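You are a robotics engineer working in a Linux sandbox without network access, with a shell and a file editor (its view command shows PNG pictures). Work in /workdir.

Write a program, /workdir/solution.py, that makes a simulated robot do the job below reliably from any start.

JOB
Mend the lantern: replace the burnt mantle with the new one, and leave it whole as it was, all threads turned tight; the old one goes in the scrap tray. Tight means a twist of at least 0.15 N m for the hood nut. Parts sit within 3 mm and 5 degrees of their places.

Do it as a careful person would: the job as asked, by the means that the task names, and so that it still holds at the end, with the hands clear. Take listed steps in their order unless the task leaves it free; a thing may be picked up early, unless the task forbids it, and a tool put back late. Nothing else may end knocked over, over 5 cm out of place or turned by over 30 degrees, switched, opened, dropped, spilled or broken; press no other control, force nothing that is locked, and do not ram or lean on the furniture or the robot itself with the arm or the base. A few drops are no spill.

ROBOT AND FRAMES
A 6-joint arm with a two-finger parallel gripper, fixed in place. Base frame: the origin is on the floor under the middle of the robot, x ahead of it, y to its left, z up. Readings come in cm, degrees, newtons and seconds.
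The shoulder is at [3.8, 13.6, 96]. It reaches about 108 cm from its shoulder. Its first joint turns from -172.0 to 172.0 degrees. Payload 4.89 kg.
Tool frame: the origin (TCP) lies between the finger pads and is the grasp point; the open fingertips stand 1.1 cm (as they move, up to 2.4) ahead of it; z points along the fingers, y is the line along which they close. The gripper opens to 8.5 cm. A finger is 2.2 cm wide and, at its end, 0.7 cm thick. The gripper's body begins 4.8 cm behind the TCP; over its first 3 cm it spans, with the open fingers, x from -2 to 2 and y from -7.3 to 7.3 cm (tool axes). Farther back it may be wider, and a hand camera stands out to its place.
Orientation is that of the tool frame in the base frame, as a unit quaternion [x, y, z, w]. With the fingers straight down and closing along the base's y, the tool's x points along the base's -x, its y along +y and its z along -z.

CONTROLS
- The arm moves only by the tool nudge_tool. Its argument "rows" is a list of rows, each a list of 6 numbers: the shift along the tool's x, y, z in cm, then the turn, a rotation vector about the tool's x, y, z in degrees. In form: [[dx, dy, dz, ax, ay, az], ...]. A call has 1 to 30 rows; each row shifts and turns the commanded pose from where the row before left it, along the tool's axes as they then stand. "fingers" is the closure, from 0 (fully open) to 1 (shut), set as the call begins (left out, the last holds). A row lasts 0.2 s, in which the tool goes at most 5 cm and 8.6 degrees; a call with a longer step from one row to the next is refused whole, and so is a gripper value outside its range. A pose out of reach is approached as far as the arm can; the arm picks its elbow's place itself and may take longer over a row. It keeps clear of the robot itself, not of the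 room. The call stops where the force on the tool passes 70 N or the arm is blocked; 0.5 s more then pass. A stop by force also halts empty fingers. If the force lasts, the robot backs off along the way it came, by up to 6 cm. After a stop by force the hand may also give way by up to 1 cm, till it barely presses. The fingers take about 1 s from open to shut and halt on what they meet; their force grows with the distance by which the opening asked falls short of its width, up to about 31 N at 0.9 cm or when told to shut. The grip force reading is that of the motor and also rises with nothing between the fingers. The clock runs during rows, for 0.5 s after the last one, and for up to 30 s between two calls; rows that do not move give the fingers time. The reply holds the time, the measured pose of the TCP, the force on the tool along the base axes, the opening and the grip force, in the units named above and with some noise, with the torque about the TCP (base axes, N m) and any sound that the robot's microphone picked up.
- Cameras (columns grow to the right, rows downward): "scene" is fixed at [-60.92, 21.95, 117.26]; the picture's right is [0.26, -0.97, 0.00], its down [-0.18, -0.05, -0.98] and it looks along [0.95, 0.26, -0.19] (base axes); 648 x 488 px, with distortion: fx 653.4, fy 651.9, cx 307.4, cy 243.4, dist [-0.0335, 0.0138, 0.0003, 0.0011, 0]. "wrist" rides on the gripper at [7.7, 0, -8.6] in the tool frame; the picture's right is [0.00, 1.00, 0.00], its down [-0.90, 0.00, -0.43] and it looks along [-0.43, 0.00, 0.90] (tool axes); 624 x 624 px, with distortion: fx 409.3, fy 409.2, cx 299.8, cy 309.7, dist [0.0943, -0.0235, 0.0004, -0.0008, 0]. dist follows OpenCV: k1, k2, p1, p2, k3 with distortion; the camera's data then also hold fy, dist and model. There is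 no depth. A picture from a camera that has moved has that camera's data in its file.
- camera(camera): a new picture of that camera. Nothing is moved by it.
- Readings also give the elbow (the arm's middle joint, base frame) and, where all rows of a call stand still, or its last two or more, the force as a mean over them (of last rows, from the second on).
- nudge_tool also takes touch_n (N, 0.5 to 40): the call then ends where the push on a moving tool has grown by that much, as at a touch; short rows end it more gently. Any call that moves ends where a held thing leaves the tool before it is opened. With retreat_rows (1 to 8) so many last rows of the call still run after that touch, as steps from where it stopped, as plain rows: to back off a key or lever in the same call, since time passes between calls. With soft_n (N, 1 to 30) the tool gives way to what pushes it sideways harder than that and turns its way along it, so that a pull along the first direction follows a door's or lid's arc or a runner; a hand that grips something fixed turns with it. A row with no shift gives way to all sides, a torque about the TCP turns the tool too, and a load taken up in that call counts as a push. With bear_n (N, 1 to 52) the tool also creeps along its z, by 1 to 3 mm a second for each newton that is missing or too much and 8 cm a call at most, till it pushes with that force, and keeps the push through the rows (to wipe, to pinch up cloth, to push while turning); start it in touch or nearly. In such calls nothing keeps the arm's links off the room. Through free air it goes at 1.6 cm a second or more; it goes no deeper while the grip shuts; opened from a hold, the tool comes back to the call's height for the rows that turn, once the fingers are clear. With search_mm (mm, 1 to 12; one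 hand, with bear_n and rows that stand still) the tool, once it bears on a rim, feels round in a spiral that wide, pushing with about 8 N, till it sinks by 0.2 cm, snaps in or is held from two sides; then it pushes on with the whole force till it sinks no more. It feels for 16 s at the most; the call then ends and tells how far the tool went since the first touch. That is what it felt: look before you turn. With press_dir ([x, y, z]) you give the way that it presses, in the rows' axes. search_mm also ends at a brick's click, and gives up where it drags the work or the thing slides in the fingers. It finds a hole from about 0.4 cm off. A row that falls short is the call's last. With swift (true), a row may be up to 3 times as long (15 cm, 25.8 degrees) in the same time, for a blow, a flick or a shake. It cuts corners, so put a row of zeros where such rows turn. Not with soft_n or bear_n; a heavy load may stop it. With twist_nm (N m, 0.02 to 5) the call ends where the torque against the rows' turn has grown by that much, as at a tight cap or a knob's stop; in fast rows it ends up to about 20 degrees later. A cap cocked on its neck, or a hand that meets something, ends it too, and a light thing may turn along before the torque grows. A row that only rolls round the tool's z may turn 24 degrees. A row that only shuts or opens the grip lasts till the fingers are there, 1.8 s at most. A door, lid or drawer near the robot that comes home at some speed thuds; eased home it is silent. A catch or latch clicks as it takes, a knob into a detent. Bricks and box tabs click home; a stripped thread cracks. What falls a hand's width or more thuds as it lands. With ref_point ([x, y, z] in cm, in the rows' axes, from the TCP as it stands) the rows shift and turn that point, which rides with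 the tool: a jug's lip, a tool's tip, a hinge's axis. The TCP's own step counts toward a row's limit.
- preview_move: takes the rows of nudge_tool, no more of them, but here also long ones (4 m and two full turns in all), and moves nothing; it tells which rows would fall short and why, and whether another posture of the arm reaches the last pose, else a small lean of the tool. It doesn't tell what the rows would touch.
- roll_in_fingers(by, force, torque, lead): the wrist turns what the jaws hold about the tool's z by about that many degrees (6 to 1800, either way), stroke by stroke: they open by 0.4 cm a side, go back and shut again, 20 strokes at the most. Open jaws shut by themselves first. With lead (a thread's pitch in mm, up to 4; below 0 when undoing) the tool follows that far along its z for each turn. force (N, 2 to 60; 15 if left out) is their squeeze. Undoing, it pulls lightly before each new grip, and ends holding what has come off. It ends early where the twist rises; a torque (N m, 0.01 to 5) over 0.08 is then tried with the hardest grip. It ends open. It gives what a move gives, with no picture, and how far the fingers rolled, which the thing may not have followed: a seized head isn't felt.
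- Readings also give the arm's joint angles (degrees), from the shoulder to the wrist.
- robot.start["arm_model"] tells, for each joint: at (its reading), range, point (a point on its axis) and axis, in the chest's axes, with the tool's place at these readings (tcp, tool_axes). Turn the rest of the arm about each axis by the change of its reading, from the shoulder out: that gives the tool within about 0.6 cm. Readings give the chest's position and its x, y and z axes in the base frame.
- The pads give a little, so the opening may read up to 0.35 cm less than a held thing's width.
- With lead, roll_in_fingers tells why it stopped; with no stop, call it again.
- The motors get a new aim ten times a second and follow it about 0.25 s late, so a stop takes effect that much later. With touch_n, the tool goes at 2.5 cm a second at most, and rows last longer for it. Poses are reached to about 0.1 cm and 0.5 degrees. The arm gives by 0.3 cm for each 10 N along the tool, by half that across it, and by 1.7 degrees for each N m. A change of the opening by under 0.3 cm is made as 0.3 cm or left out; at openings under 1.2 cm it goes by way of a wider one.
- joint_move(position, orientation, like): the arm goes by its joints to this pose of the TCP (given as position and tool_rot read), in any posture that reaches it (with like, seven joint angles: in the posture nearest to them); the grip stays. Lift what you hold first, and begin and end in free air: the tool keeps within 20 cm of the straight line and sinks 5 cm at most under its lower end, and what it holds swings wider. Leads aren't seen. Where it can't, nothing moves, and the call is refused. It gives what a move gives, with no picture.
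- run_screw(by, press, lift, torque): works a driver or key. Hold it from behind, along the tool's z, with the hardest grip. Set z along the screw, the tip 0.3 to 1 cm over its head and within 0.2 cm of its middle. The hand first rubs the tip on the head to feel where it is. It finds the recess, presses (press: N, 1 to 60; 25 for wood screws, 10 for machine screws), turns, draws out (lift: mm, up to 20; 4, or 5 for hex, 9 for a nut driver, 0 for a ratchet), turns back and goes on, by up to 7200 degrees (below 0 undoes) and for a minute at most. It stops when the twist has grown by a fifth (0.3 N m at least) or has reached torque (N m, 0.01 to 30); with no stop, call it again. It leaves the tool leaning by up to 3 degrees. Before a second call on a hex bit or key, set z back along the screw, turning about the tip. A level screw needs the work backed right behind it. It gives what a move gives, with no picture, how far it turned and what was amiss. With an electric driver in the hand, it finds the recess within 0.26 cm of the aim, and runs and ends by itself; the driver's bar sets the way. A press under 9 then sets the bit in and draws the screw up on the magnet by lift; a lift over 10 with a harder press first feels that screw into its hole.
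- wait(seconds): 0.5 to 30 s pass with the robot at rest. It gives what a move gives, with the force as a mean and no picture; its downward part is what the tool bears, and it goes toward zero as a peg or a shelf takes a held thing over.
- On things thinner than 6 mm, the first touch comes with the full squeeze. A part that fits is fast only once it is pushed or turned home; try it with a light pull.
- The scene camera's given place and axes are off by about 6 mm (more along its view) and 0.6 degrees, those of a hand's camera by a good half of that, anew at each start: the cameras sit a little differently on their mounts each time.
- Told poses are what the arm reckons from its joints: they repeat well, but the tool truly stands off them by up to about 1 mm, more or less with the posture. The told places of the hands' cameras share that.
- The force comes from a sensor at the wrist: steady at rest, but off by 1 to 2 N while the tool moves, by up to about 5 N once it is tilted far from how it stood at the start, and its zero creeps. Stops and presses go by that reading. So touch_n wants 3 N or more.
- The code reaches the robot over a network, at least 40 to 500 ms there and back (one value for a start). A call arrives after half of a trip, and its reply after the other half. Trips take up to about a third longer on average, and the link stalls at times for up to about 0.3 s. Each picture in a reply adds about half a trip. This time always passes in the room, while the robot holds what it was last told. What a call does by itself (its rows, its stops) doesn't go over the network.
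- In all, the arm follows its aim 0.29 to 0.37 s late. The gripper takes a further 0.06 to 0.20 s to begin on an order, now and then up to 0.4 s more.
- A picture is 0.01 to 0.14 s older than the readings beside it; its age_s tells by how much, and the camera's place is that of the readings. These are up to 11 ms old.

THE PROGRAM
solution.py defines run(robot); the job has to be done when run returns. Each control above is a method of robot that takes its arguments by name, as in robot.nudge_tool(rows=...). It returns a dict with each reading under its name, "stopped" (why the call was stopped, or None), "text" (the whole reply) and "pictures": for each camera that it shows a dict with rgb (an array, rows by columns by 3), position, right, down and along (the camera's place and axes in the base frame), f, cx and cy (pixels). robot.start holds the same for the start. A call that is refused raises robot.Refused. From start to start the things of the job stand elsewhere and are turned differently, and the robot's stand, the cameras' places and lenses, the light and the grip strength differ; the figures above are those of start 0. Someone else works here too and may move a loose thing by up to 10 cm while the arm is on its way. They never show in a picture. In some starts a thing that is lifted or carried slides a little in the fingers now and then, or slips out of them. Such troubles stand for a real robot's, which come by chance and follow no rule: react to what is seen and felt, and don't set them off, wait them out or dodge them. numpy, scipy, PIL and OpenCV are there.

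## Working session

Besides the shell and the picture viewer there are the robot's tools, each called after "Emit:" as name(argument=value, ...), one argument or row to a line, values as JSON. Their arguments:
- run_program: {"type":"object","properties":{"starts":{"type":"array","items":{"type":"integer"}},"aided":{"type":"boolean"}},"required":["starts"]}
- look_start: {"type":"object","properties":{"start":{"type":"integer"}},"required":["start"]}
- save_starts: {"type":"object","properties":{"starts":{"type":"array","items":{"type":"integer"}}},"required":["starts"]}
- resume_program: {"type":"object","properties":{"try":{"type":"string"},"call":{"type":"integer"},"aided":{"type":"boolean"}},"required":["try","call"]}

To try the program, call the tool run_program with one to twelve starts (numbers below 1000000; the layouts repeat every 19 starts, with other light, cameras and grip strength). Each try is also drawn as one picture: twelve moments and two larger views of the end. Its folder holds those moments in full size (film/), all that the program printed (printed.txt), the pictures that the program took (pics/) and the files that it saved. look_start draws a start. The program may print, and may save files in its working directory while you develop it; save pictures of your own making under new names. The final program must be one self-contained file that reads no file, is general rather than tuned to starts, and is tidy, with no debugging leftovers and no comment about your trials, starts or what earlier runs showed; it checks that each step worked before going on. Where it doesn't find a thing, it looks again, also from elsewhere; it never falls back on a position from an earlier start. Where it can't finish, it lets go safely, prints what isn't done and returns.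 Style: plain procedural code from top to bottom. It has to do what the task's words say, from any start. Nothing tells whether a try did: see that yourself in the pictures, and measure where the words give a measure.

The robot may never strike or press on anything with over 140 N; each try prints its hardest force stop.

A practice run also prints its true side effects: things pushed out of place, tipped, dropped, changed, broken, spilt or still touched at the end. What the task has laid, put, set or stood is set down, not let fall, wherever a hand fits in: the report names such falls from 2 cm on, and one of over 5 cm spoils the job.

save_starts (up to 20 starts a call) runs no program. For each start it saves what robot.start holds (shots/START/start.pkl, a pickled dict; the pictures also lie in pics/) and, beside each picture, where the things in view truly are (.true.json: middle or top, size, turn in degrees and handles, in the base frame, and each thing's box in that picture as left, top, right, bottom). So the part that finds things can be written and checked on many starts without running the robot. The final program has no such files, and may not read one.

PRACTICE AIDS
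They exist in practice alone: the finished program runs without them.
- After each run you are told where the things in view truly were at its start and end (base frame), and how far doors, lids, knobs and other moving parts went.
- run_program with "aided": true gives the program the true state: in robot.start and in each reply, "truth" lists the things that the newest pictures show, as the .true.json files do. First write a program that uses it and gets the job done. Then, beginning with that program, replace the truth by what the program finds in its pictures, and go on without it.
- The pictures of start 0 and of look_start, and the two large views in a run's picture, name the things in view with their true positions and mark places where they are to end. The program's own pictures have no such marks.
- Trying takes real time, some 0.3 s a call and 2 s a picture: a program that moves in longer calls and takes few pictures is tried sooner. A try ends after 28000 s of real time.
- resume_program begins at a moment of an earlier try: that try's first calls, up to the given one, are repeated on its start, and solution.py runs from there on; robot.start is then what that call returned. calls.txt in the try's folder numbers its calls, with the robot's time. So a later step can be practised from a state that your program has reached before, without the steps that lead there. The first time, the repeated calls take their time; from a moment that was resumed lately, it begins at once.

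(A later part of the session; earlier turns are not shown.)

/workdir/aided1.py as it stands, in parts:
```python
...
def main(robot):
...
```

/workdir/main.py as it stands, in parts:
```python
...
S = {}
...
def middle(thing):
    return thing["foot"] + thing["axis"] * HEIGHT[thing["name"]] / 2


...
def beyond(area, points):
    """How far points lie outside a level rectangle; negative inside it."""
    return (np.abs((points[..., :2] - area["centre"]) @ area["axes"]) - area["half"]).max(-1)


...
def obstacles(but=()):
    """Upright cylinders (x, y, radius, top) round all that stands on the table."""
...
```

```bash
cd /workdir; sed -n 830,1250p main.py; cat tail.py
```

```text
    if name in S["on_rod"]:
        seen = measure_lantern(pic)
    else:
        thing, _ = slide_to_lines(pic, was, known_things(but=name), radius)
        S["loose"][name], score = fit_resting(pic, thing)
        seen = score > 0.55
    if not seen or np.linalg.norm(middle(where(name)) - middle(was)) > radius:
        raise Mishap("it isn't where it was")
    return where(name)


def find(name):
    """Searches the rod and the table for a part; a find counts when a second view from nearby bears it out."""
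    jaws(8.5)
    last = S["p"]
    for pic in lookouts(S["lantern"]):
        if measure_lantern(pic):
            break
    else:
        raise Unfinished("the lantern isn't to be seen")
    travel(S["lantern"], S["yaw"], 0)
    pic = look()
    height = spot_on_rod(pic, name, np.arange(SEAT[name], HEIGHT["base"], 0.8)) if measure_lantern(pic) else None
    if height is not None:
        S["on_rod"][name] = height
        return
    for pic in lookouts(last):
        thing = spot_part(pic, name)
        if thing is not None:
            pic = look_from_above(middle(thing), S["yaw"] + 30)
            thing, score = best_pose(pic, name, [middle(thing)], 2.0, RESTS[name])
            if score > 0.7:
                S["loose"][name] = thing
                return
    raise Unfinished(f"{TITLE[name]} isn't to be found")


def find_tray(pics):
    S["tray"] = spot_tray(pics)
    wide = lookouts(S["lantern"])
    while S["tray"] is None:
        pic = next(wide, None)
        if pic is None:
            raise Unfinished("the scrap tray isn't to be found")
        pics = pics[-2:] + [pic]
        S["tray"] = spot_tray(pics)


def find_lantern():
    """Finds the lantern in the scene camera, or else by looking round, and takes a view of it from above."""
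    start = S["p"]
    for yaw in (None, 60, 0, -60, 120):
        if yaw is not None:
            go(start, yaw, 25)
        foot = spot_lantern(prepare(S["robot"].camera(camera="scene")["pictures"]["scene"]))
        if foot is None:
            foot = spot_lantern(look())
        if foot is not None:
            S["yaw"] = yaw_of(foot - S["shoulder"])
            p = foot + 34 * UP - 12 * heading(S["yaw"])
            go([*S["p"][:2], max(S["p"][2], p[2])])
            go(p, S["yaw"], 0)
            pic = look()
            S["lantern"] = spot_lantern(pic)
            if S["lantern"] is not None:
                return pic
    raise Unfinished("the lantern isn't to be found")


def calibrate(pics, height_sigma):
    """Fits the wrist camera's mount and the lantern's foot to views from several sides."""
    def scene(v):
        things = stack(S["lantern"] + v[:3], OUTSIDE)
        return [view for pic in pics for view in views(mounted(pic, S["fix"] + v[3:]), things)]

    x, score = fit(scene, np.array([1, 1, height_sigma, 0.5, 0.5, 0.7, 0.5, 0.5, 0.5]), (14, 10, 6, 4, 2.5, 2))
    if score < 0.7:
        raise Mishap("the views of the lantern don't agree")
    S["lantern"], S["fix"] = S["lantern"] + x[:3], S["fix"] + x[3:]


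def touch_nut(doubt):
    """The height of the nut's top, by touch; it is expected within doubt of its place."""
    go(S["lantern"] + (NUT_TOP + tip_ahead(0) + doubt) * UP, S["yaw"], 0)
    jaws(0)
    touched = feel(-2 * doubt, 0.1)
    top = tool_now()[0][2] - tip_ahead(0)
    go(S["p"] + 2 * UP)
    if not touched:
        raise Mishap("the nut isn't felt")
    return top


def survey():
    """Finds the lantern, sets the camera right on it, and finds the board, the tray and the new mantle."""
    for _ in range(3):
        try:
            jaws(8.5)
            wide, pics = find_lantern(), []
            for swing, height in ((0, 25.5), (-90, 24.5), (0, 23.5), (90, 24.5)):
                go(S["lantern"] + height * UP, S["yaw"] + swing, 0)
                pics.append(look())
            calibrate(pics, 1.0)
            S["lantern"][2] = touch_nut(2.0) - NUT_TOP
            calibrate(pics, 0.001)
            break
        except Mishap as why:
            print(f"Surveying again: {why}.")
            S["fix"] = np.zeros(6)
    else:
        raise Unfinished("the lantern can't be measured")
    pics = [mounted(pic, S["fix"]) for pic in [wide] + pics]
    ring = np.array([S["lantern"] + 11 * heading(yaw) for yaw in range(0, 360, 6)])
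    colours = [sample(pic["colour"], project(pic, ring[in_view(pic, ring)])) for pic in pics]
    S["wood"] = np.median(np.vstack(colours), axis=0)
    S["board"] = spot_area(pics, "board", 0)
    if S["board"] is None:
        raise Unfinished("the board isn't to be seen")
    find_tray(pics)
    mantle = spot_part(pics[0], "mantle")
    if mantle is None:
        find("mantle")
    else:
        S["loose"]["mantle"] = mantle


# ---------------------------------------------------------------- the nut

def stroke_to(limit):
    """The longest roll towards a limit of the wrist that is a whole number of the nut's eight flats."""
    return 45 * np.trunc((limit - wrist_angle()) / 45)


def grip_nut():
    """Shuts the fingers on two flats of the nut."""
    for _ in range(3):
        width = jaws(0)
        if not 1.9 < width < 2.7:
            raise Mishap("the fingers didn't shut on the nut")
        if width < 2.3:
            break
        jaws(NUT_OPEN)
        roll(15 if wrist_angle() < 0 else -15)
    return jaws(0) if width >= 2.3 else width


def unscrew():
    """Undoes the nut stroke by stroke till it follows a light pull; ends holding it."""
    grip_nut()
    for _ in range(16):
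        jaws(NUT_OPEN)
        roll(stroke_to(ROLL_LIMIT))
        width = grip_nut()
        stroke = stroke_to(-ROLL_LIMIT)
        roll(stroke, rise=-PITCH * stroke / 360)
        before = tool_now()[0][2]
        nudge([[0, 0, -0.22, 0, 0, 0]] + [STILL] * 3)
        if tool_now()[0][2] - before > 0.13:
            return width
        nudge([[0, 0, 0.22, 0, 0, 0]])
    raise Unfinished("the hood nut doesn't come off")


def screw_down():
    """Runs the nut down stroke by stroke, tightens it while pressing the lantern down, and checks its height."""
    S["held"] = None
    nudge([[0, 0, 0.06, 0, 0, 0]])
    for _ in range(14):
        stroke = stroke_to(ROLL_LIMIT)
        if roll(stroke, twist_nm=0.09):
            break
        jaws(NUT_OPEN)
        go([*S["lantern"][:2], max(S["p"][2] - PITCH * stroke / 360, S["lantern"][2] + NUT_TOP + 0.95)])
        roll(stroke_to(-ROLL_LIMIT))
        grip_nut()
    else:
        raise Mishap("the thread doesn't take")
    for _ in range(4):
        jaws(NUT_OPEN)
        go([*S["lantern"][:2], S["lantern"][2] + NUT_TOP + 1.1])
        roll(stroke_to(-60))
        grip_nut()
        slack = nudge([[0, 0, 0.1, 0, 0, 0]] * 4 + [STILL] * 2)["wrist_torque"][2]
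        twist = 0
        while twist < TIGHT and wrist_angle() < 60:
            roll(3)
            twist = S["reply"]["wrist_torque"][2] - min(max(slack, -0.03), 0.03)
        if twist >= TIGHT:
            break
    jaws(NUT_OPEN)
    S["on_rod"]["nut"] = SEAT["nut"]
    rise_clear()
    if twist < TIGHT:
        raise Mishap("it doesn't get tight")
    proud = touch_nut(1.0) - S["lantern"][2] - NUT_TOP
    if proud > 0.2:
        raise Mishap(f"it is tight {proud:.1f} cm over its place")
    print(f"The nut is tight with {twist:.2f} N m, {proud:+.2f} cm from its first height.")


# ---------------------------------------------------------------- picking and placing

def pick(name, yaw, lean, width):
    """Grips a part, measuring it on the way down, and lifts it clear."""
    thing, on_rod = where(name), name in S["on_rod"]
    p = grip_place(thing, yaw, lean, width)
    travel([p[0], p[1], 0], yaw, lean)
    jaws(width + SPARE)
    if not on_rod:
        hover = max(middle(thing)[2] + extent(thing, UP) + 2, S["lantern"][2] + 6) + hang(p)
        go([p[0], p[1], hover], step=2.0)
    p = grip_place(measure(name, 2.0), yaw, lean, width)
    go([p[0], p[1], S["p"][2]])
    if feel(p[2] - S["p"][2], 0.5, touch=5):
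        raise Mishap("the fingers met something on the way down")
    thing = measure(name, 0.6)
    go(grip_place(thing, yaw, lean, width), step=0.3)
    settle()
    if name == "nut" and on_rod:
        got = unscrew()
        thing = part(name, tool_now()[0] + thing["foot"] - grip_place(thing, yaw, lean, width))
    else:
        got = jaws(0 if GRIP[name]["hard"] else width - 0.55)
        if not -0.3 < got - width < 0.45:
            raise Mishap("the fingers didn't shut on it")
    across = S["R"][:, 1]
    take_as_held(shifted(thing, np.r_[across * (across @ (tool_now()[0] - middle(thing))), 0, 0, 0]), got)
    forget(name)
    if on_rod and feel(clear_height(S["p"], thing) - S["p"][2], 0.5, touch=8):
        release()
        raise Mishap("it sticks on the rod")
    rise_clear()


def release():
    """Opens the fingers and goes straight up."""
    width, S["held"] = S["held"]["width"], None
    jaws(width + SPARE)


def set_down(place, yaw, lean):
    """Sets the held part down on the board or in the tray by touch, and sees that it is there."""
    thing, p = place_for_held(place, yaw, lean)
    travel([p[0], p[1], 0], yaw, lean)
    go(p + 9.5 * UP, step=2.0)
    if feel(-8.2, 0.5) or not feel(-2.0, 0.12):
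        S["blocked"].append((*place[:2], 3.0, S["lantern"][2] + 8))
        raise Mishap("it doesn't come to rest where it should")
    release()
    go(p + (extent(thing, UP) + 7) * UP, step=1.5)
    name = thing["name"]
    S["loose"][name], score = best_pose(look(), name, [middle(thing)], 2.0, [round(tilt_of(thing) / 90) * 90])
    if score < 0.6:
        raise Mishap("it didn't stay where it was put")


def park(yaws=None, lean=None):
    rise_clear()
    yaw_now, lean_now = yaw_and_lean()
    lean = lean_now if lean is None else lean
    place, yaw = free_place(yaws or [yaw_now] + easy_yaws(), lean)
    set_down(place, yaw, lean)


def put_in_tray():
    name = S["held"]["name"]
    set_down(S["tray"]["centre"], *yaw_and_lean())
    jaws(8.5)
    find_tray([look_from_above(S["tray"]["centre"], S["yaw"])])
    if beyond(S["tray"], middle(S["loose"][name])) > -1.5:
        raise Mishap("it isn't in the tray")


def put_on_rod():
    """Lines the held part up with the rod and lowers it by touch, feeling round a little where it catches."""
    name, (yaw, lean) = S["held"]["name"], yaw_and_lean()
    seat = SEAT[name] + THREAD * (name == "nut")

    def height():
        return held_part(*tool_now())["foot"][2] - S["lantern"][2]

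    travel(S["lantern"] - held_part(np.zeros(3), S["R"])["foot"], yaw, lean)
    for aside in FEELERS:
        pic = look()
        if not measure_lantern(pic):
            raise Mishap("the lantern isn't where it was")
        measure_held(pic)
        thing = held_part(*tool_now())
        tilt = np.degrees(np.arctan2(thing["axis"] @ heading(yaw), thing["axis"][2]))
        if abs(tilt) > 8 or (abs(tilt) > 3 and name == "nut"):
            raise Mishap("it has turned in the fingers")
        if abs(tilt) > 2:
            lean += tilt
        clear = thing["foot"][2] - S["lantern"][2] > HEIGHT["base"] - 0.1
        foot = [*S["lantern"][:2], thing["foot"][2]] + down(yaw) @ [*aside, 0] * (1.0 if clear else 0.5)
        if clear:
            foot[2] = max(foot[2], S["lantern"][2] + HEIGHT["base"] + 0.3)
        go(foot - held_part(np.zeros(3), down(yaw, lean))["foot"], yaw, lean, step=0.5)
        settle()
        touched = False
        for level, step in ((HEIGHT["base"] - HEIGHT[name] - 1.4, 0.15), (seat + 1.0, 0.5), (seat - 0.5, 0.12)):
            level = max(level, seat - 0.5)
            if not touched and height() > level + 0.1:
                touched = feel(level - height(), step, touch=3)
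        if not touched:
            raise Mishap("it doesn't come to rest on the lantern")
        if height() < seat + 0.2:
            break
        go(S["p"] + 0.4 * UP, step=0.2)
    else:
        raise Mishap("it doesn't go onto the rod")
    if name == "nut":
        return screw_down()
    release()
    rise_clear()
    pic = look()
    if not measure_lantern(pic) or spot_on_rod(pic, name, [seat]) != seat:
        raise Mishap("it isn't seen in its place")
    S["on_rod"][name] = seat


def rearrange(name):
    """Stands a part up that lies, or else moves it to where it is easier to get at."""
    thing = where(name)
    tilt, holds = tilt_of(thing), []
    if tilt > 10 and name == "hood":
        raise Unfinished("the hood lies upside down")
    if tilt > 10:
        swing = min(tilt, 90)
        for yaw, _, width in holds_on(thing, [0]):
            ahead = thing["axis"] @ heading(yaw)
            either_way = tilt > 170 or name in ("mantle", "globe")
            if width != HEIGHT[name] and (either_way or ahead < 0):
                holds.append((yaw, 33, width, 33 - swing))
            if width != HEIGHT[name] and (either_way or ahead > 0):
                holds.append((yaw, 33 - swing, width, 33))
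    hold = roomiest(holds, [thing], 0.5)
    if hold is not None:
        pick(name, *hold[:3])
        return park(easy_yaws(), hold[3])
    hold = roomiest(holds_on(thing, ANY_LEAN), [thing], -0.4)
    if hold is None:
        raise Unfinished(f"{TITLE[name]} can't be reached")
    pick(name, *hold)
    park(sorted(easy_yaws(), key=lambda yaw: round(down(yaw, hold[1]) @ S["held"]["axis"] @ heading(S["yaw"]), 2)))


def direct_hold(name, goal):
    """A hold with which a part can go straight from where it is to the goal; or None."""
    thing = where(name)
    if goal == "tray":
        leans = GRIP[name]["leans"] if name in S["on_rod"] else ANY_LEAN
        return roomiest(holds_on(thing, leans), [thing, resting(name, S["tray"]["centre"], thing["axis"])], 0.1)
    if tilt_of(thing) > 10:
        return None
    ends = [thing] + [part(name, S["lantern"] + SEAT[name] * UP)] * (goal == "rod")
    return roomiest(holds_on(thing, GRIP[name]["leans"]), ends, 0.4)


def bring(name, goal):
    """Takes a part from wherever it is to the board, the tray or the rod, and starts over when a step fails."""
    for _ in range(10):
        try:
            if S["held"]:
                park()
            if where(name) is None:
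                find(name)
            hold = direct_hold(name, goal)
            if hold is None and name in S["on_rod"]:
                raise Unfinished(f"{TITLE[name]} can't be reached on the rod")
            if hold is None:
                rearrange(name)
                continue
            pick(name, *hold)
            {"board": park, "tray": put_in_tray, "rod": put_on_rod}[goal]()
            print(f"{S['reply']['clock']:.0f} s: {TITLE[name]} is {'in' if goal == 'tray' else 'on'} the {goal}.")
            return
        except Mishap as why:
            print(f"{S['reply']['clock']:.0f} s: starting over with {TITLE[name]}: {why}.")
            if not S["held"]:
                forget(name)
                nudge([STILL] * 10)
                jaws(max(GRIP[name]["width"] + SPARE, S["reply"]["gripper_width"]))
    raise Unfinished(f"{TITLE[name]} didn't get to the {goal}")


def let_go_and_withdraw():
    """Sets down what is still held, and takes the hand up and back."""
    for _ in range(3):
        try:
            if S["held"]:
                park()
            if S["lantern"] is not None:
                rise_clear()
                go(S["p"] + 6 * UP - 10 * heading(S["yaw"]))
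            return
        except (Mishap, Unfinished) as why:
            print(f"While letting go: {why}.")


def run(robot):
    start = robot.start
    arm = {key: np.array(value, float) for key, value in start["arm_model"].items()}
    arm.update({"chest": np.array(start["chest position"], float), "chest axes": np.array(start["chest axes"], float).T})
    S.update(robot=robot, reply=start, arm=arm, fix=np.zeros(6), held=None, lantern=None, tray=None, loose={}, blocked=[],
             on_rod={name: SEAT[name] for name in ("burnt", "globe", "cap", "hood", "nut")})
    S["p"], S["R"] = tool_now()
    S["shoulder"] = arm_at(arm["at"])[0][0]
    steps = [(name, "board") for name in ("nut", "hood", "cap", "globe")] + [("burnt", "tray")]
    steps += [(name, "rod") for name in ("mantle", "globe", "cap", "hood", "nut")]
    try:
        survey()
        while steps:
            bring(*steps[0])
            steps.pop(0)
        print("The lantern is mended.")
    except (Mishap, Unfinished, robot.Refused) as why:
        print(f"Stopped: {why}. Not done: " + ", ".join(f"{TITLE[name]} to the {goal}" for name, goal in steps) + ".")
    let_go_and_withdraw()


# ======== development logging only
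import pickle as _pk, time as _t
_N = {'base':'lantern base','burnt':'burnt mantle','mantle':'new mantle','globe':'glass globe','cap':'heat cap','hood':'lantern hood','nut':'hood nut'}
_D = {"n": 0, "T": {}, "log": open("log.txt", "w")}
def _log(*a):
    print(f"{S['reply']['clock']:6.1f}", *[np.round(x, 2).tolist() if isinstance(x, (np.ndarray, float, np.floating)) else x for x in a], file=_D["log"], flush=True)
def _err(thing):
    t = _D["T"].get(_N[thing["name"]])
    return None if t is None else ("err", np.round(middle(thing) - t["centre"], 2).tolist(), "tilt", round(tilt_of(thing)), t["tilt"])
def look():
    r = S["robot"].camera(camera="wrist"); raw = r["pictures"]["wrist"]
    t = r.get("truth") or []
    _D["T"] = {x["name"]: x for x in (t["things"] if isinstance(t, dict) else t)}
    _D["n"] += 1
    keep = {k: v for k, v in S.items() if k != "robot" and k != "reply"}
    _pk.dump(dict(raw, rgb=cv2.imencode(".png", raw["rgb"])[1], S=keep, reply={**{k: v for k, v in S["reply"].items() if k != "pictures"}, "truth": list(_D["T"].values())}), open("%03d.pkl" % _D["n"], "wb"))
    _log("look", _D["n"], np.array(S["reply"]["position"]), np.array(yaw_and_lean()).round())
    return mounted(prepare(raw, (*tool_now(), S["reply"]["gripper_width"])), S["fix"])
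def _wrap(name, after):
    f = globals()[name]
    def g(*a, **k):
        r = f(*a, **k); after(r, *a, **k); return r
    globals()[name] = g
_wrap("refit", lambda r, pic, things, ways, *a, **k: _log("    refit", things[0]["name"], len(ways), r[1], "moved", middle(r[0][0]) - middle(things[0]), _err(r[0][0])))
_wrap("nudge", lambda r, rows, **k: (r["stopped"] or "heard" in r["text"] or "out of reach" in r["text"]) and _log("  stop", str(r["stopped"])[:60], "THUD" * ("heard" in r["text"]), "REACH" * ("out of reach" in r["text"]), r["position"], r["wrist_force"], r["wrist_torque"][2], r["gripper_width"]))
_wrap("calibrate", lambda r, *a: _log("calibrate", S["lantern"], S["fix"]))
_wrap("roomiest", lambda r, *a: _log("hold", r and np.array(r)))
_wrap("free_place", lambda r, *a: _log("place", r[0] - S["lantern"], r[1]))
_wrap("take_as_held", lambda r, th, w: _log("  held", th["name"], S["held"]["foot"], S["held"]["axis"], w, _err(th)))
_wrap("grip_nut", lambda r: _log("  nut", r, wrist_angle(), S["reply"]["position"], S["reply"]["wrist_force"]))
_wrap("touch_nut", lambda r, d: _log("touch", r))
_wrap("bring", lambda r, *a: _log("=== done", a))
_run = run
def run(robot):
    try:
        _run(robot)
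    finally:
        _D["log"].close()
```

Emit:
run_program(
  starts=[0,3],
  aided=true,
)

```text
start 0: the program crashed; ended at 31 s after 17 calls; force stops 0; side effects: none; picture: runs/014_start0/film.png
truly, at the start (base frame, cm): new mantle middle [34.4, 69.2, 75.8], turned -99.0 degrees; glass globe middle [48.0, 68.5, 84.1], turned 0.0 degrees; heat cap middle [48.0, 68.5, 88.6], turned 0.0 degrees; lantern hood middle [48.0, 68.5, 90.3], turned 0.0 degrees; hood nut middle [48.0, 68.5, 92.8], turned 0.0 degrees; burnt mantle middle [48.0, 68.5, 83.6], turned 0.0 degrees
truly, at the end (base frame, cm): new mantle middle [34.4, 69.2, 75.8], turned -99.0 degrees; glass globe middle [48.0, 68.5, 84.1], turned 0.0 degrees; heat cap middle [48.0, 68.5, 88.6], turned 0.0 degrees; lantern hood middle [48.0, 68.5, 90.3], turned 0.0 degrees; hood nut middle [48.0, 68.5, 92.8], turned 0.0 degrees; burnt mantle middle [48.0, 68.5, 83.6], turned 0.0 degrees; scrap top [70.0, 63.5, 73.9], turned 0.0 degrees; lantern base middle [48.0, 68.5, 83.3], turned 0.0 degrees; mending board middle [48.0, 68.5, 72.7], turned 0.0 degrees; scrap tray middle [70.0, 63.5, 75.0], turned 0.0 degrees; lantern leaflet middle [70.5, 99.7, 85.3], turned -7.0 degrees
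Traceback (most recent call last):
  File "solution.py", line 1286, in run
    _run(robot)
    ~~~~^^^^^^^
  File "solution.py", line 1243, in run
    bring(*steps[0])
    ~~~~~^^^^^^^^^^^
  File "solution.py", line 1272, in g
    r = f(*a, **k); after(r, *a, **k); return r
  File "solution.py", line 1197, in bring
    hold = direct_hold(name, goal)
  File "solution.py", line 1186, in direct_hold
    return roomiest(holds_on(thing, GRIP[name]["leans"]), ends, 0.4)
  File "solution.py", line 1272, in g
    r = f(*a, **k); after(r, *a, **k); return r
  File "solution.py", line 701, in roomiest
    room = min(room_for(thing, grip_place(thing, *hold[:3]), *hold[:3]) for thing in things)
  File "solution.py", line 701, in <genexpr>
    room = min(room_for(thing, grip_place(thing, *hold[:3]), *hold[:3]) for thing in things)
               ~~~~~~~~^^^^^^^^^^^^^^^^^^^^^^^^^^^^^^^^^^^^^^^^^^^^^^^^
  File "solution.py", line 655, in room_for
    but = [thing["name"]] + ["base"] * (np.linalg.norm((thing["foot"] - S["lantern"])[:2]) < 1)
                            ~~~~~~~~~^~~~~~~~~~~~~~~~~~~~~~~~~~~~~~~~~~~~~~~~~~~~~~~~~~~~~~~~~~
TypeError: can't multiply sequence by non-int of type 'numpy.bool'

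start 3: the program crashed; ended at 33 s after 17 calls; force stops 0; side effects: none; picture: runs/014_start3/film.png
truly, at the start (base frame, cm): new mantle middle [22.7, 68.8, 75.8], turned -89.0 degrees; glass globe middle [43.0, 78.5, 84.1], turned 0.0 degrees; lantern hood middle [43.0, 78.5, 90.3], turned 0.0 degrees; hood nut middle [43.0, 78.5, 92.8], turned 0.0 degrees; burnt mantle middle [43.0, 78.5, 83.6], turned 0.0 degrees; scrap top [65.0, 73.5, 73.9], turned 0.0 degrees
truly, at the end (base frame, cm): new mantle middle [22.7, 68.8, 75.8], turned -89.0 degrees; glass globe middle [43.0, 78.5, 84.1], turned 0.0 degrees; lantern hood middle [43.0, 78.5, 90.3], turned 0.0 degrees; hood nut middle [43.0, 78.5, 92.8], turned 0.0 degrees; burnt mantle middle [43.0, 78.5, 83.6], turned 0.0 degrees; scrap top [65.0, 73.5, 73.9], turned 0.0 degrees; lantern base middle [43.0, 78.5, 83.3], turned 0.0 degrees; mending board middle [43.0, 78.5, 72.7], turned 0.0 degrees; scrap tray middle [65.0, 73.5, 75.0], turned 0.0 degrees; lantern leaflet middle [62.8, 113.5, 85.3], turned -7.0 degrees
Traceback (most recent call last):
  File "solution.py", line 1286, in run
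    _run(robot)
    ~~~~^^^^^^^
  File "solution.py", line 1243, in run
    bring(*steps[0])
    ~~~~~^^^^^^^^^^^
  File "solution.py", line 1272, in g
    r = f(*a, **k); after(r, *a, **k); return r
  File "solution.py", line 1197, in bring
    hold = direct_hold(name, goal)
  File "solution.py", line 1186, in direct_hold
    return roomiest(holds_on(thing, GRIP[name]["leans"]), ends, 0.4)
  File "solution.py", line 1272, in g
    r = f(*a, **k); after(r, *a, **k); return r
  File "solution.py", line 701, in roomiest
    room = min(room_for(thing, grip_place(thing, *hold[:3]), *hold[:3]) for thing in things)
  File "solution.py", line 701, in <genexpr>
    room = min(room_for(thing, grip_place(thing, *hold[:3]), *hold[:3]) for thing in things)
               ~~~~~~~~^^^^^^^^^^^^^^^^^^^^^^^^^^^^^^^^^^^^^^^^^^^^^^^^
  File "solution.py", line 655, in room_for
    but = [thing["name"]] + ["base"] * (np.linalg.norm((thing["foot"] - S["lantern"])[:2]) < 1)
                            ~~~~~~~~~^~~~~~~~~~~~~~~~~~~~~~~~~~~~~~~~~~~~~~~~~~~~~~~~~~~~~~~~~~
TypeError: can't multiply sequence by non-int of type 'numpy.bool'
```

```bash
cd /workdir; python - <<'E'
s=open('main.py').read()
old='''    but = [thing["name"]] + ["base"] * (np.linalg.norm((thing["foot"] - S["lantern"])[:2]) < 1)
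    others = obstacles(but + ["tray"] * (beyond(S["tray"], middle(thing)) < 0))
'''
new='''    others = obstacles(but=[thing["name"], "base" if np.linalg.norm((thing["foot"] - S["lantern"])[:2]) < 1 else None,
                            "tray" if beyond(S["tray"], middle(thing)) < 0 else None])
'''
assert old in s
open('main.py','w').write(s.replace(old,new))
E
cat > mk.sh <<'E'
#!/bin/bash
cat /workdir/main.py /workdir/tail.py $1 > /workdir/solution.py
E
chmod +x mk.sh; ./mk.sh; cat runs/014_start0/log.txt; cat runs/014_start3/log.txt; python -m pyflakes main.py 2>&1 | head
```

```text
   0.9     refit base 3 0.82 moved [-2.28, -1.44, 0.98] None
   0.9     refit base 3 0.82 moved [1.79, 0.83, -0.59] None
   0.9     refit base 3 0.81 moved [6.25, 1.51, -2.1] None
   5.3 look 1 [44.4, 57.38, 108.56] [56.0, 0.0]
   5.3     refit base 3 0.86 moved [0.39, 0.21, -1.08] ('err', [-0.11, -0.17, 0.02], 'tilt', 0, 0)
   5.3     refit base 3 0.86 moved [-0.36, -0.8, 2.92] ('err', [-0.1, -0.17, 0.01], 'tilt', 0, 0)
   5.3     refit base 3 0.31 moved [0.23, -0.0, 0.07] ('err', [-0.76, -0.5, 5.43], 'tilt', 0, 0)
   7.7 look 2 [47.89, 68.34, 98.99] [56.0, 0.0]
  11.2 look 3 [47.9, 68.3, 97.97] [-34.0, 0.0]
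  15.0 look 4 [47.89, 68.31, 96.95] [56.0, 0.0]
  18.6 look 5 [47.94, 68.25, 98.02] [146.0, 0.0]
  18.6 calibrate [48.03, 68.51, 73.51] [0.07, 0.29, 0.24, 0.17, -0.13, 0.13]
  30.4   stop stopped in row 23: the force on the tool changed by as much    [48.07, 68.52, 95.99] [0.4, -0.4, 1.4] -0.01 0.0
  31.4 touch 93.61
  31.4 calibrate [48.03, 68.51, 73.51] [0.09, 0.29, 0.23, 0.17, -0.2, 0.29]
  31.4     refit mantle 2 0.93 moved [-0.07, -0.04, 0.0] ('err', [0.06, 0.09, 0.06], 'tilt', 0, 0)
  31.4     refit mantle 2 0.44 moved [-0.26, 0.15, 0.0] ('err', [40.06, 19.29, -1.44], 'tilt', 0, 0)
  31.4     refit mantle 2 0.15 moved [0.27, -0.04, 0.0] ('err', [-4.94, -18.2, -1.44], 'tilt', 0, 0)
   1.0     refit base 3 0.8 moved [0.1, 0.13, -0.35] None
   1.0     refit base 3 0.8 moved [-5.96, -3.01, 3.61] None
   1.0     refit base 3 0.49 moved [-6.26, -2.57, 3.29] None
   5.9 look 1 [39.02, 68.02, 106.19] [64.0, -0.0]
   5.9     refit base 3 0.9 moved [0.07, 0.22, -0.37] ('err', [0.16, -0.24, -0.29], 'tilt', 0, 0)
   5.9     refit base 3 0.49 moved [-0.04, -0.28, 0.93] ('err', [0.46, 0.31, -2.92], 'tilt', 0, 0)
   5.9     refit base 3 0.3 moved [-0.28, -0.18, 0.29] ('err', [0.67, -1.27, 4.63], 'tilt', 0, 0)
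   8.7 look 2 [43.11, 78.2, 98.84] [64.0, -0.0]
  12.8 look 3 [43.18, 78.25, 97.76] [-26.0, 0.0]
  16.8 look 4 [43.17, 78.25, 96.66] [64.0, -0.0]
  20.8 look 5 [43.16, 78.24, 97.73] [154.0, -0.0]
  20.8 calibrate [43.01, 78.4, 72.54] [0.03, -0.46, 0.73, -0.28, 0.32, 0.04]
  31.8   stop stopped in row 14: the force on the tool changed by as much    [42.96, 78.42, 95.96] [-0.1, -0.1, 0.9] 0.01 0.0
  32.9 touch 93.58
  32.9 calibrate [43.01, 78.4, 73.48] [0.02, -0.05, -0.13, -0.28, 0.37, -0.05]
  32.9     refit mantle 2 0.98 moved [-0.07, -0.02, 0.0] ('err', [-0.03, -0.16, 0.03], 'tilt', 0, 0)
  32.9     refit mantle 2 0.38 moved [-0.41, -0.15, 0.0] ('err', [43.84, 32.47, -1.47], 'tilt', 0, 0)
  32.9     refit mantle 2 0.15 moved [0.01, 0.04, 0.0] ('err', [2.15, -8.08, -1.47], 'tilt', 0, 0)
python3.13: No module named pyflakes
```

Emit:
run_program(
  starts=[0,3],
  aided=true,
)

```text
start 0: the program ran to its end; ended at 756 s after 446 calls; force stops 0; side effects: none; picture: runs/015_start0/film.png
truly, at the start (base frame, cm): new mantle middle [34.4, 69.2, 75.8], turned -99.0 degrees; glass globe middle [48.0, 68.5, 84.1], turned 0.0 degrees; heat cap middle [48.0, 68.5, 88.6], turned 0.0 degrees; lantern hood middle [48.0, 68.5, 90.3], turned 0.0 degrees; hood nut middle [48.0, 68.5, 92.8], turned 0.0 degrees; burnt mantle middle [48.0, 68.5, 83.6], turned 0.0 degrees
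truly, at the end (base frame, cm): new mantle middle [48.0, 68.5, 83.6], turned -99.0 degrees; glass globe middle [47.9, 68.5, 84.1], turned 0.0 degrees; heat cap middle [47.9, 68.5, 88.6], turned -12.0 degrees; lantern hood middle [48.0, 68.5, 90.3], turned 5.0 degrees; hood nut middle [40.0, 58.5, 74.3], turned 169.0 degrees; burnt mantle middle [69.3, 63.6, 76.2], turned 0.0 degrees
180 s: the hood nut is on the board.
210 s: the hood is on the board.
244 s: the heat cap is on the board.
282 s: the globe is on the board.
326 s: the burnt mantle is in the tray.
338 s: starting over with the new mantle: it isn't where it was.
366 s: starting over with the new mantle: it isn't where it was.
394 s: starting over with the new mantle: it isn't where it was.
422 s: starting over with the new mantle: it isn't where it was.
450 s: starting over with the new mantle: it isn't where it was.
478 s: starting over with the new mantle: it isn't where it was.
544 s: the new mantle is on the rod.
588 s: the globe is on the rod.
607 s: starting over with the heat cap: it slipped out of the fingers.
665 s: the heat cap is on the rod.
699 s: starting over with the hood: it isn't seen in its place.
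Stopped: the hood isn't to be found. Not done: the hood to the rod, the hood nut to the rod.

start 3: the program ran to its end; ended at 626 s after 320 calls; force stops 0; side effects: none; picture: runs/015_start3/film.png
truly, at the start (base frame, cm): new mantle middle [22.7, 68.8, 75.8], turned -89.0 degrees; glass globe middle [43.0, 78.5, 84.1], turned 0.0 degrees; lantern hood middle [43.0, 78.5, 90.3], turned 0.0 degrees; hood nut middle [43.0, 78.5, 92.8], turned 0.0 degrees; burnt mantle middle [43.0, 78.5, 83.6], turned 0.0 degrees; scrap top [65.0, 73.5, 73.9], turned 0.0 degrees
truly, at the end (base frame, cm): new mantle middle [43.0, 78.5, 83.6], turned -88.0 degrees; glass globe middle [42.9, 78.4, 84.1], turned 0.0 degrees; lantern hood middle [43.0, 78.5, 90.3], turned 0.0 degrees; hood nut middle [32.9, 68.5, 74.3], turned 131.0 degrees; burnt mantle middle [64.5, 73.5, 76.2], turned 0.0 degrees; scrap top [65.0, 73.5, 73.9], turned 0.0 degrees
179 s: the hood nut is on the board.
216 s: the hood is on the board.
254 s: the heat cap is on the board.
295 s: the globe is on the board.
342 s: the burnt mantle is in the tray.
356 s: starting over with the new mantle: it isn't where it was.
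432 s: the new mantle is on the rod.
483 s: the globe is on the rod.
524 s: the heat cap is on the rod.
564 s: starting over with the hood: it isn't seen in its place.
Stopped: the hood isn't to be found. Not done: the hood to the rod, the hood nut to the rod.
```

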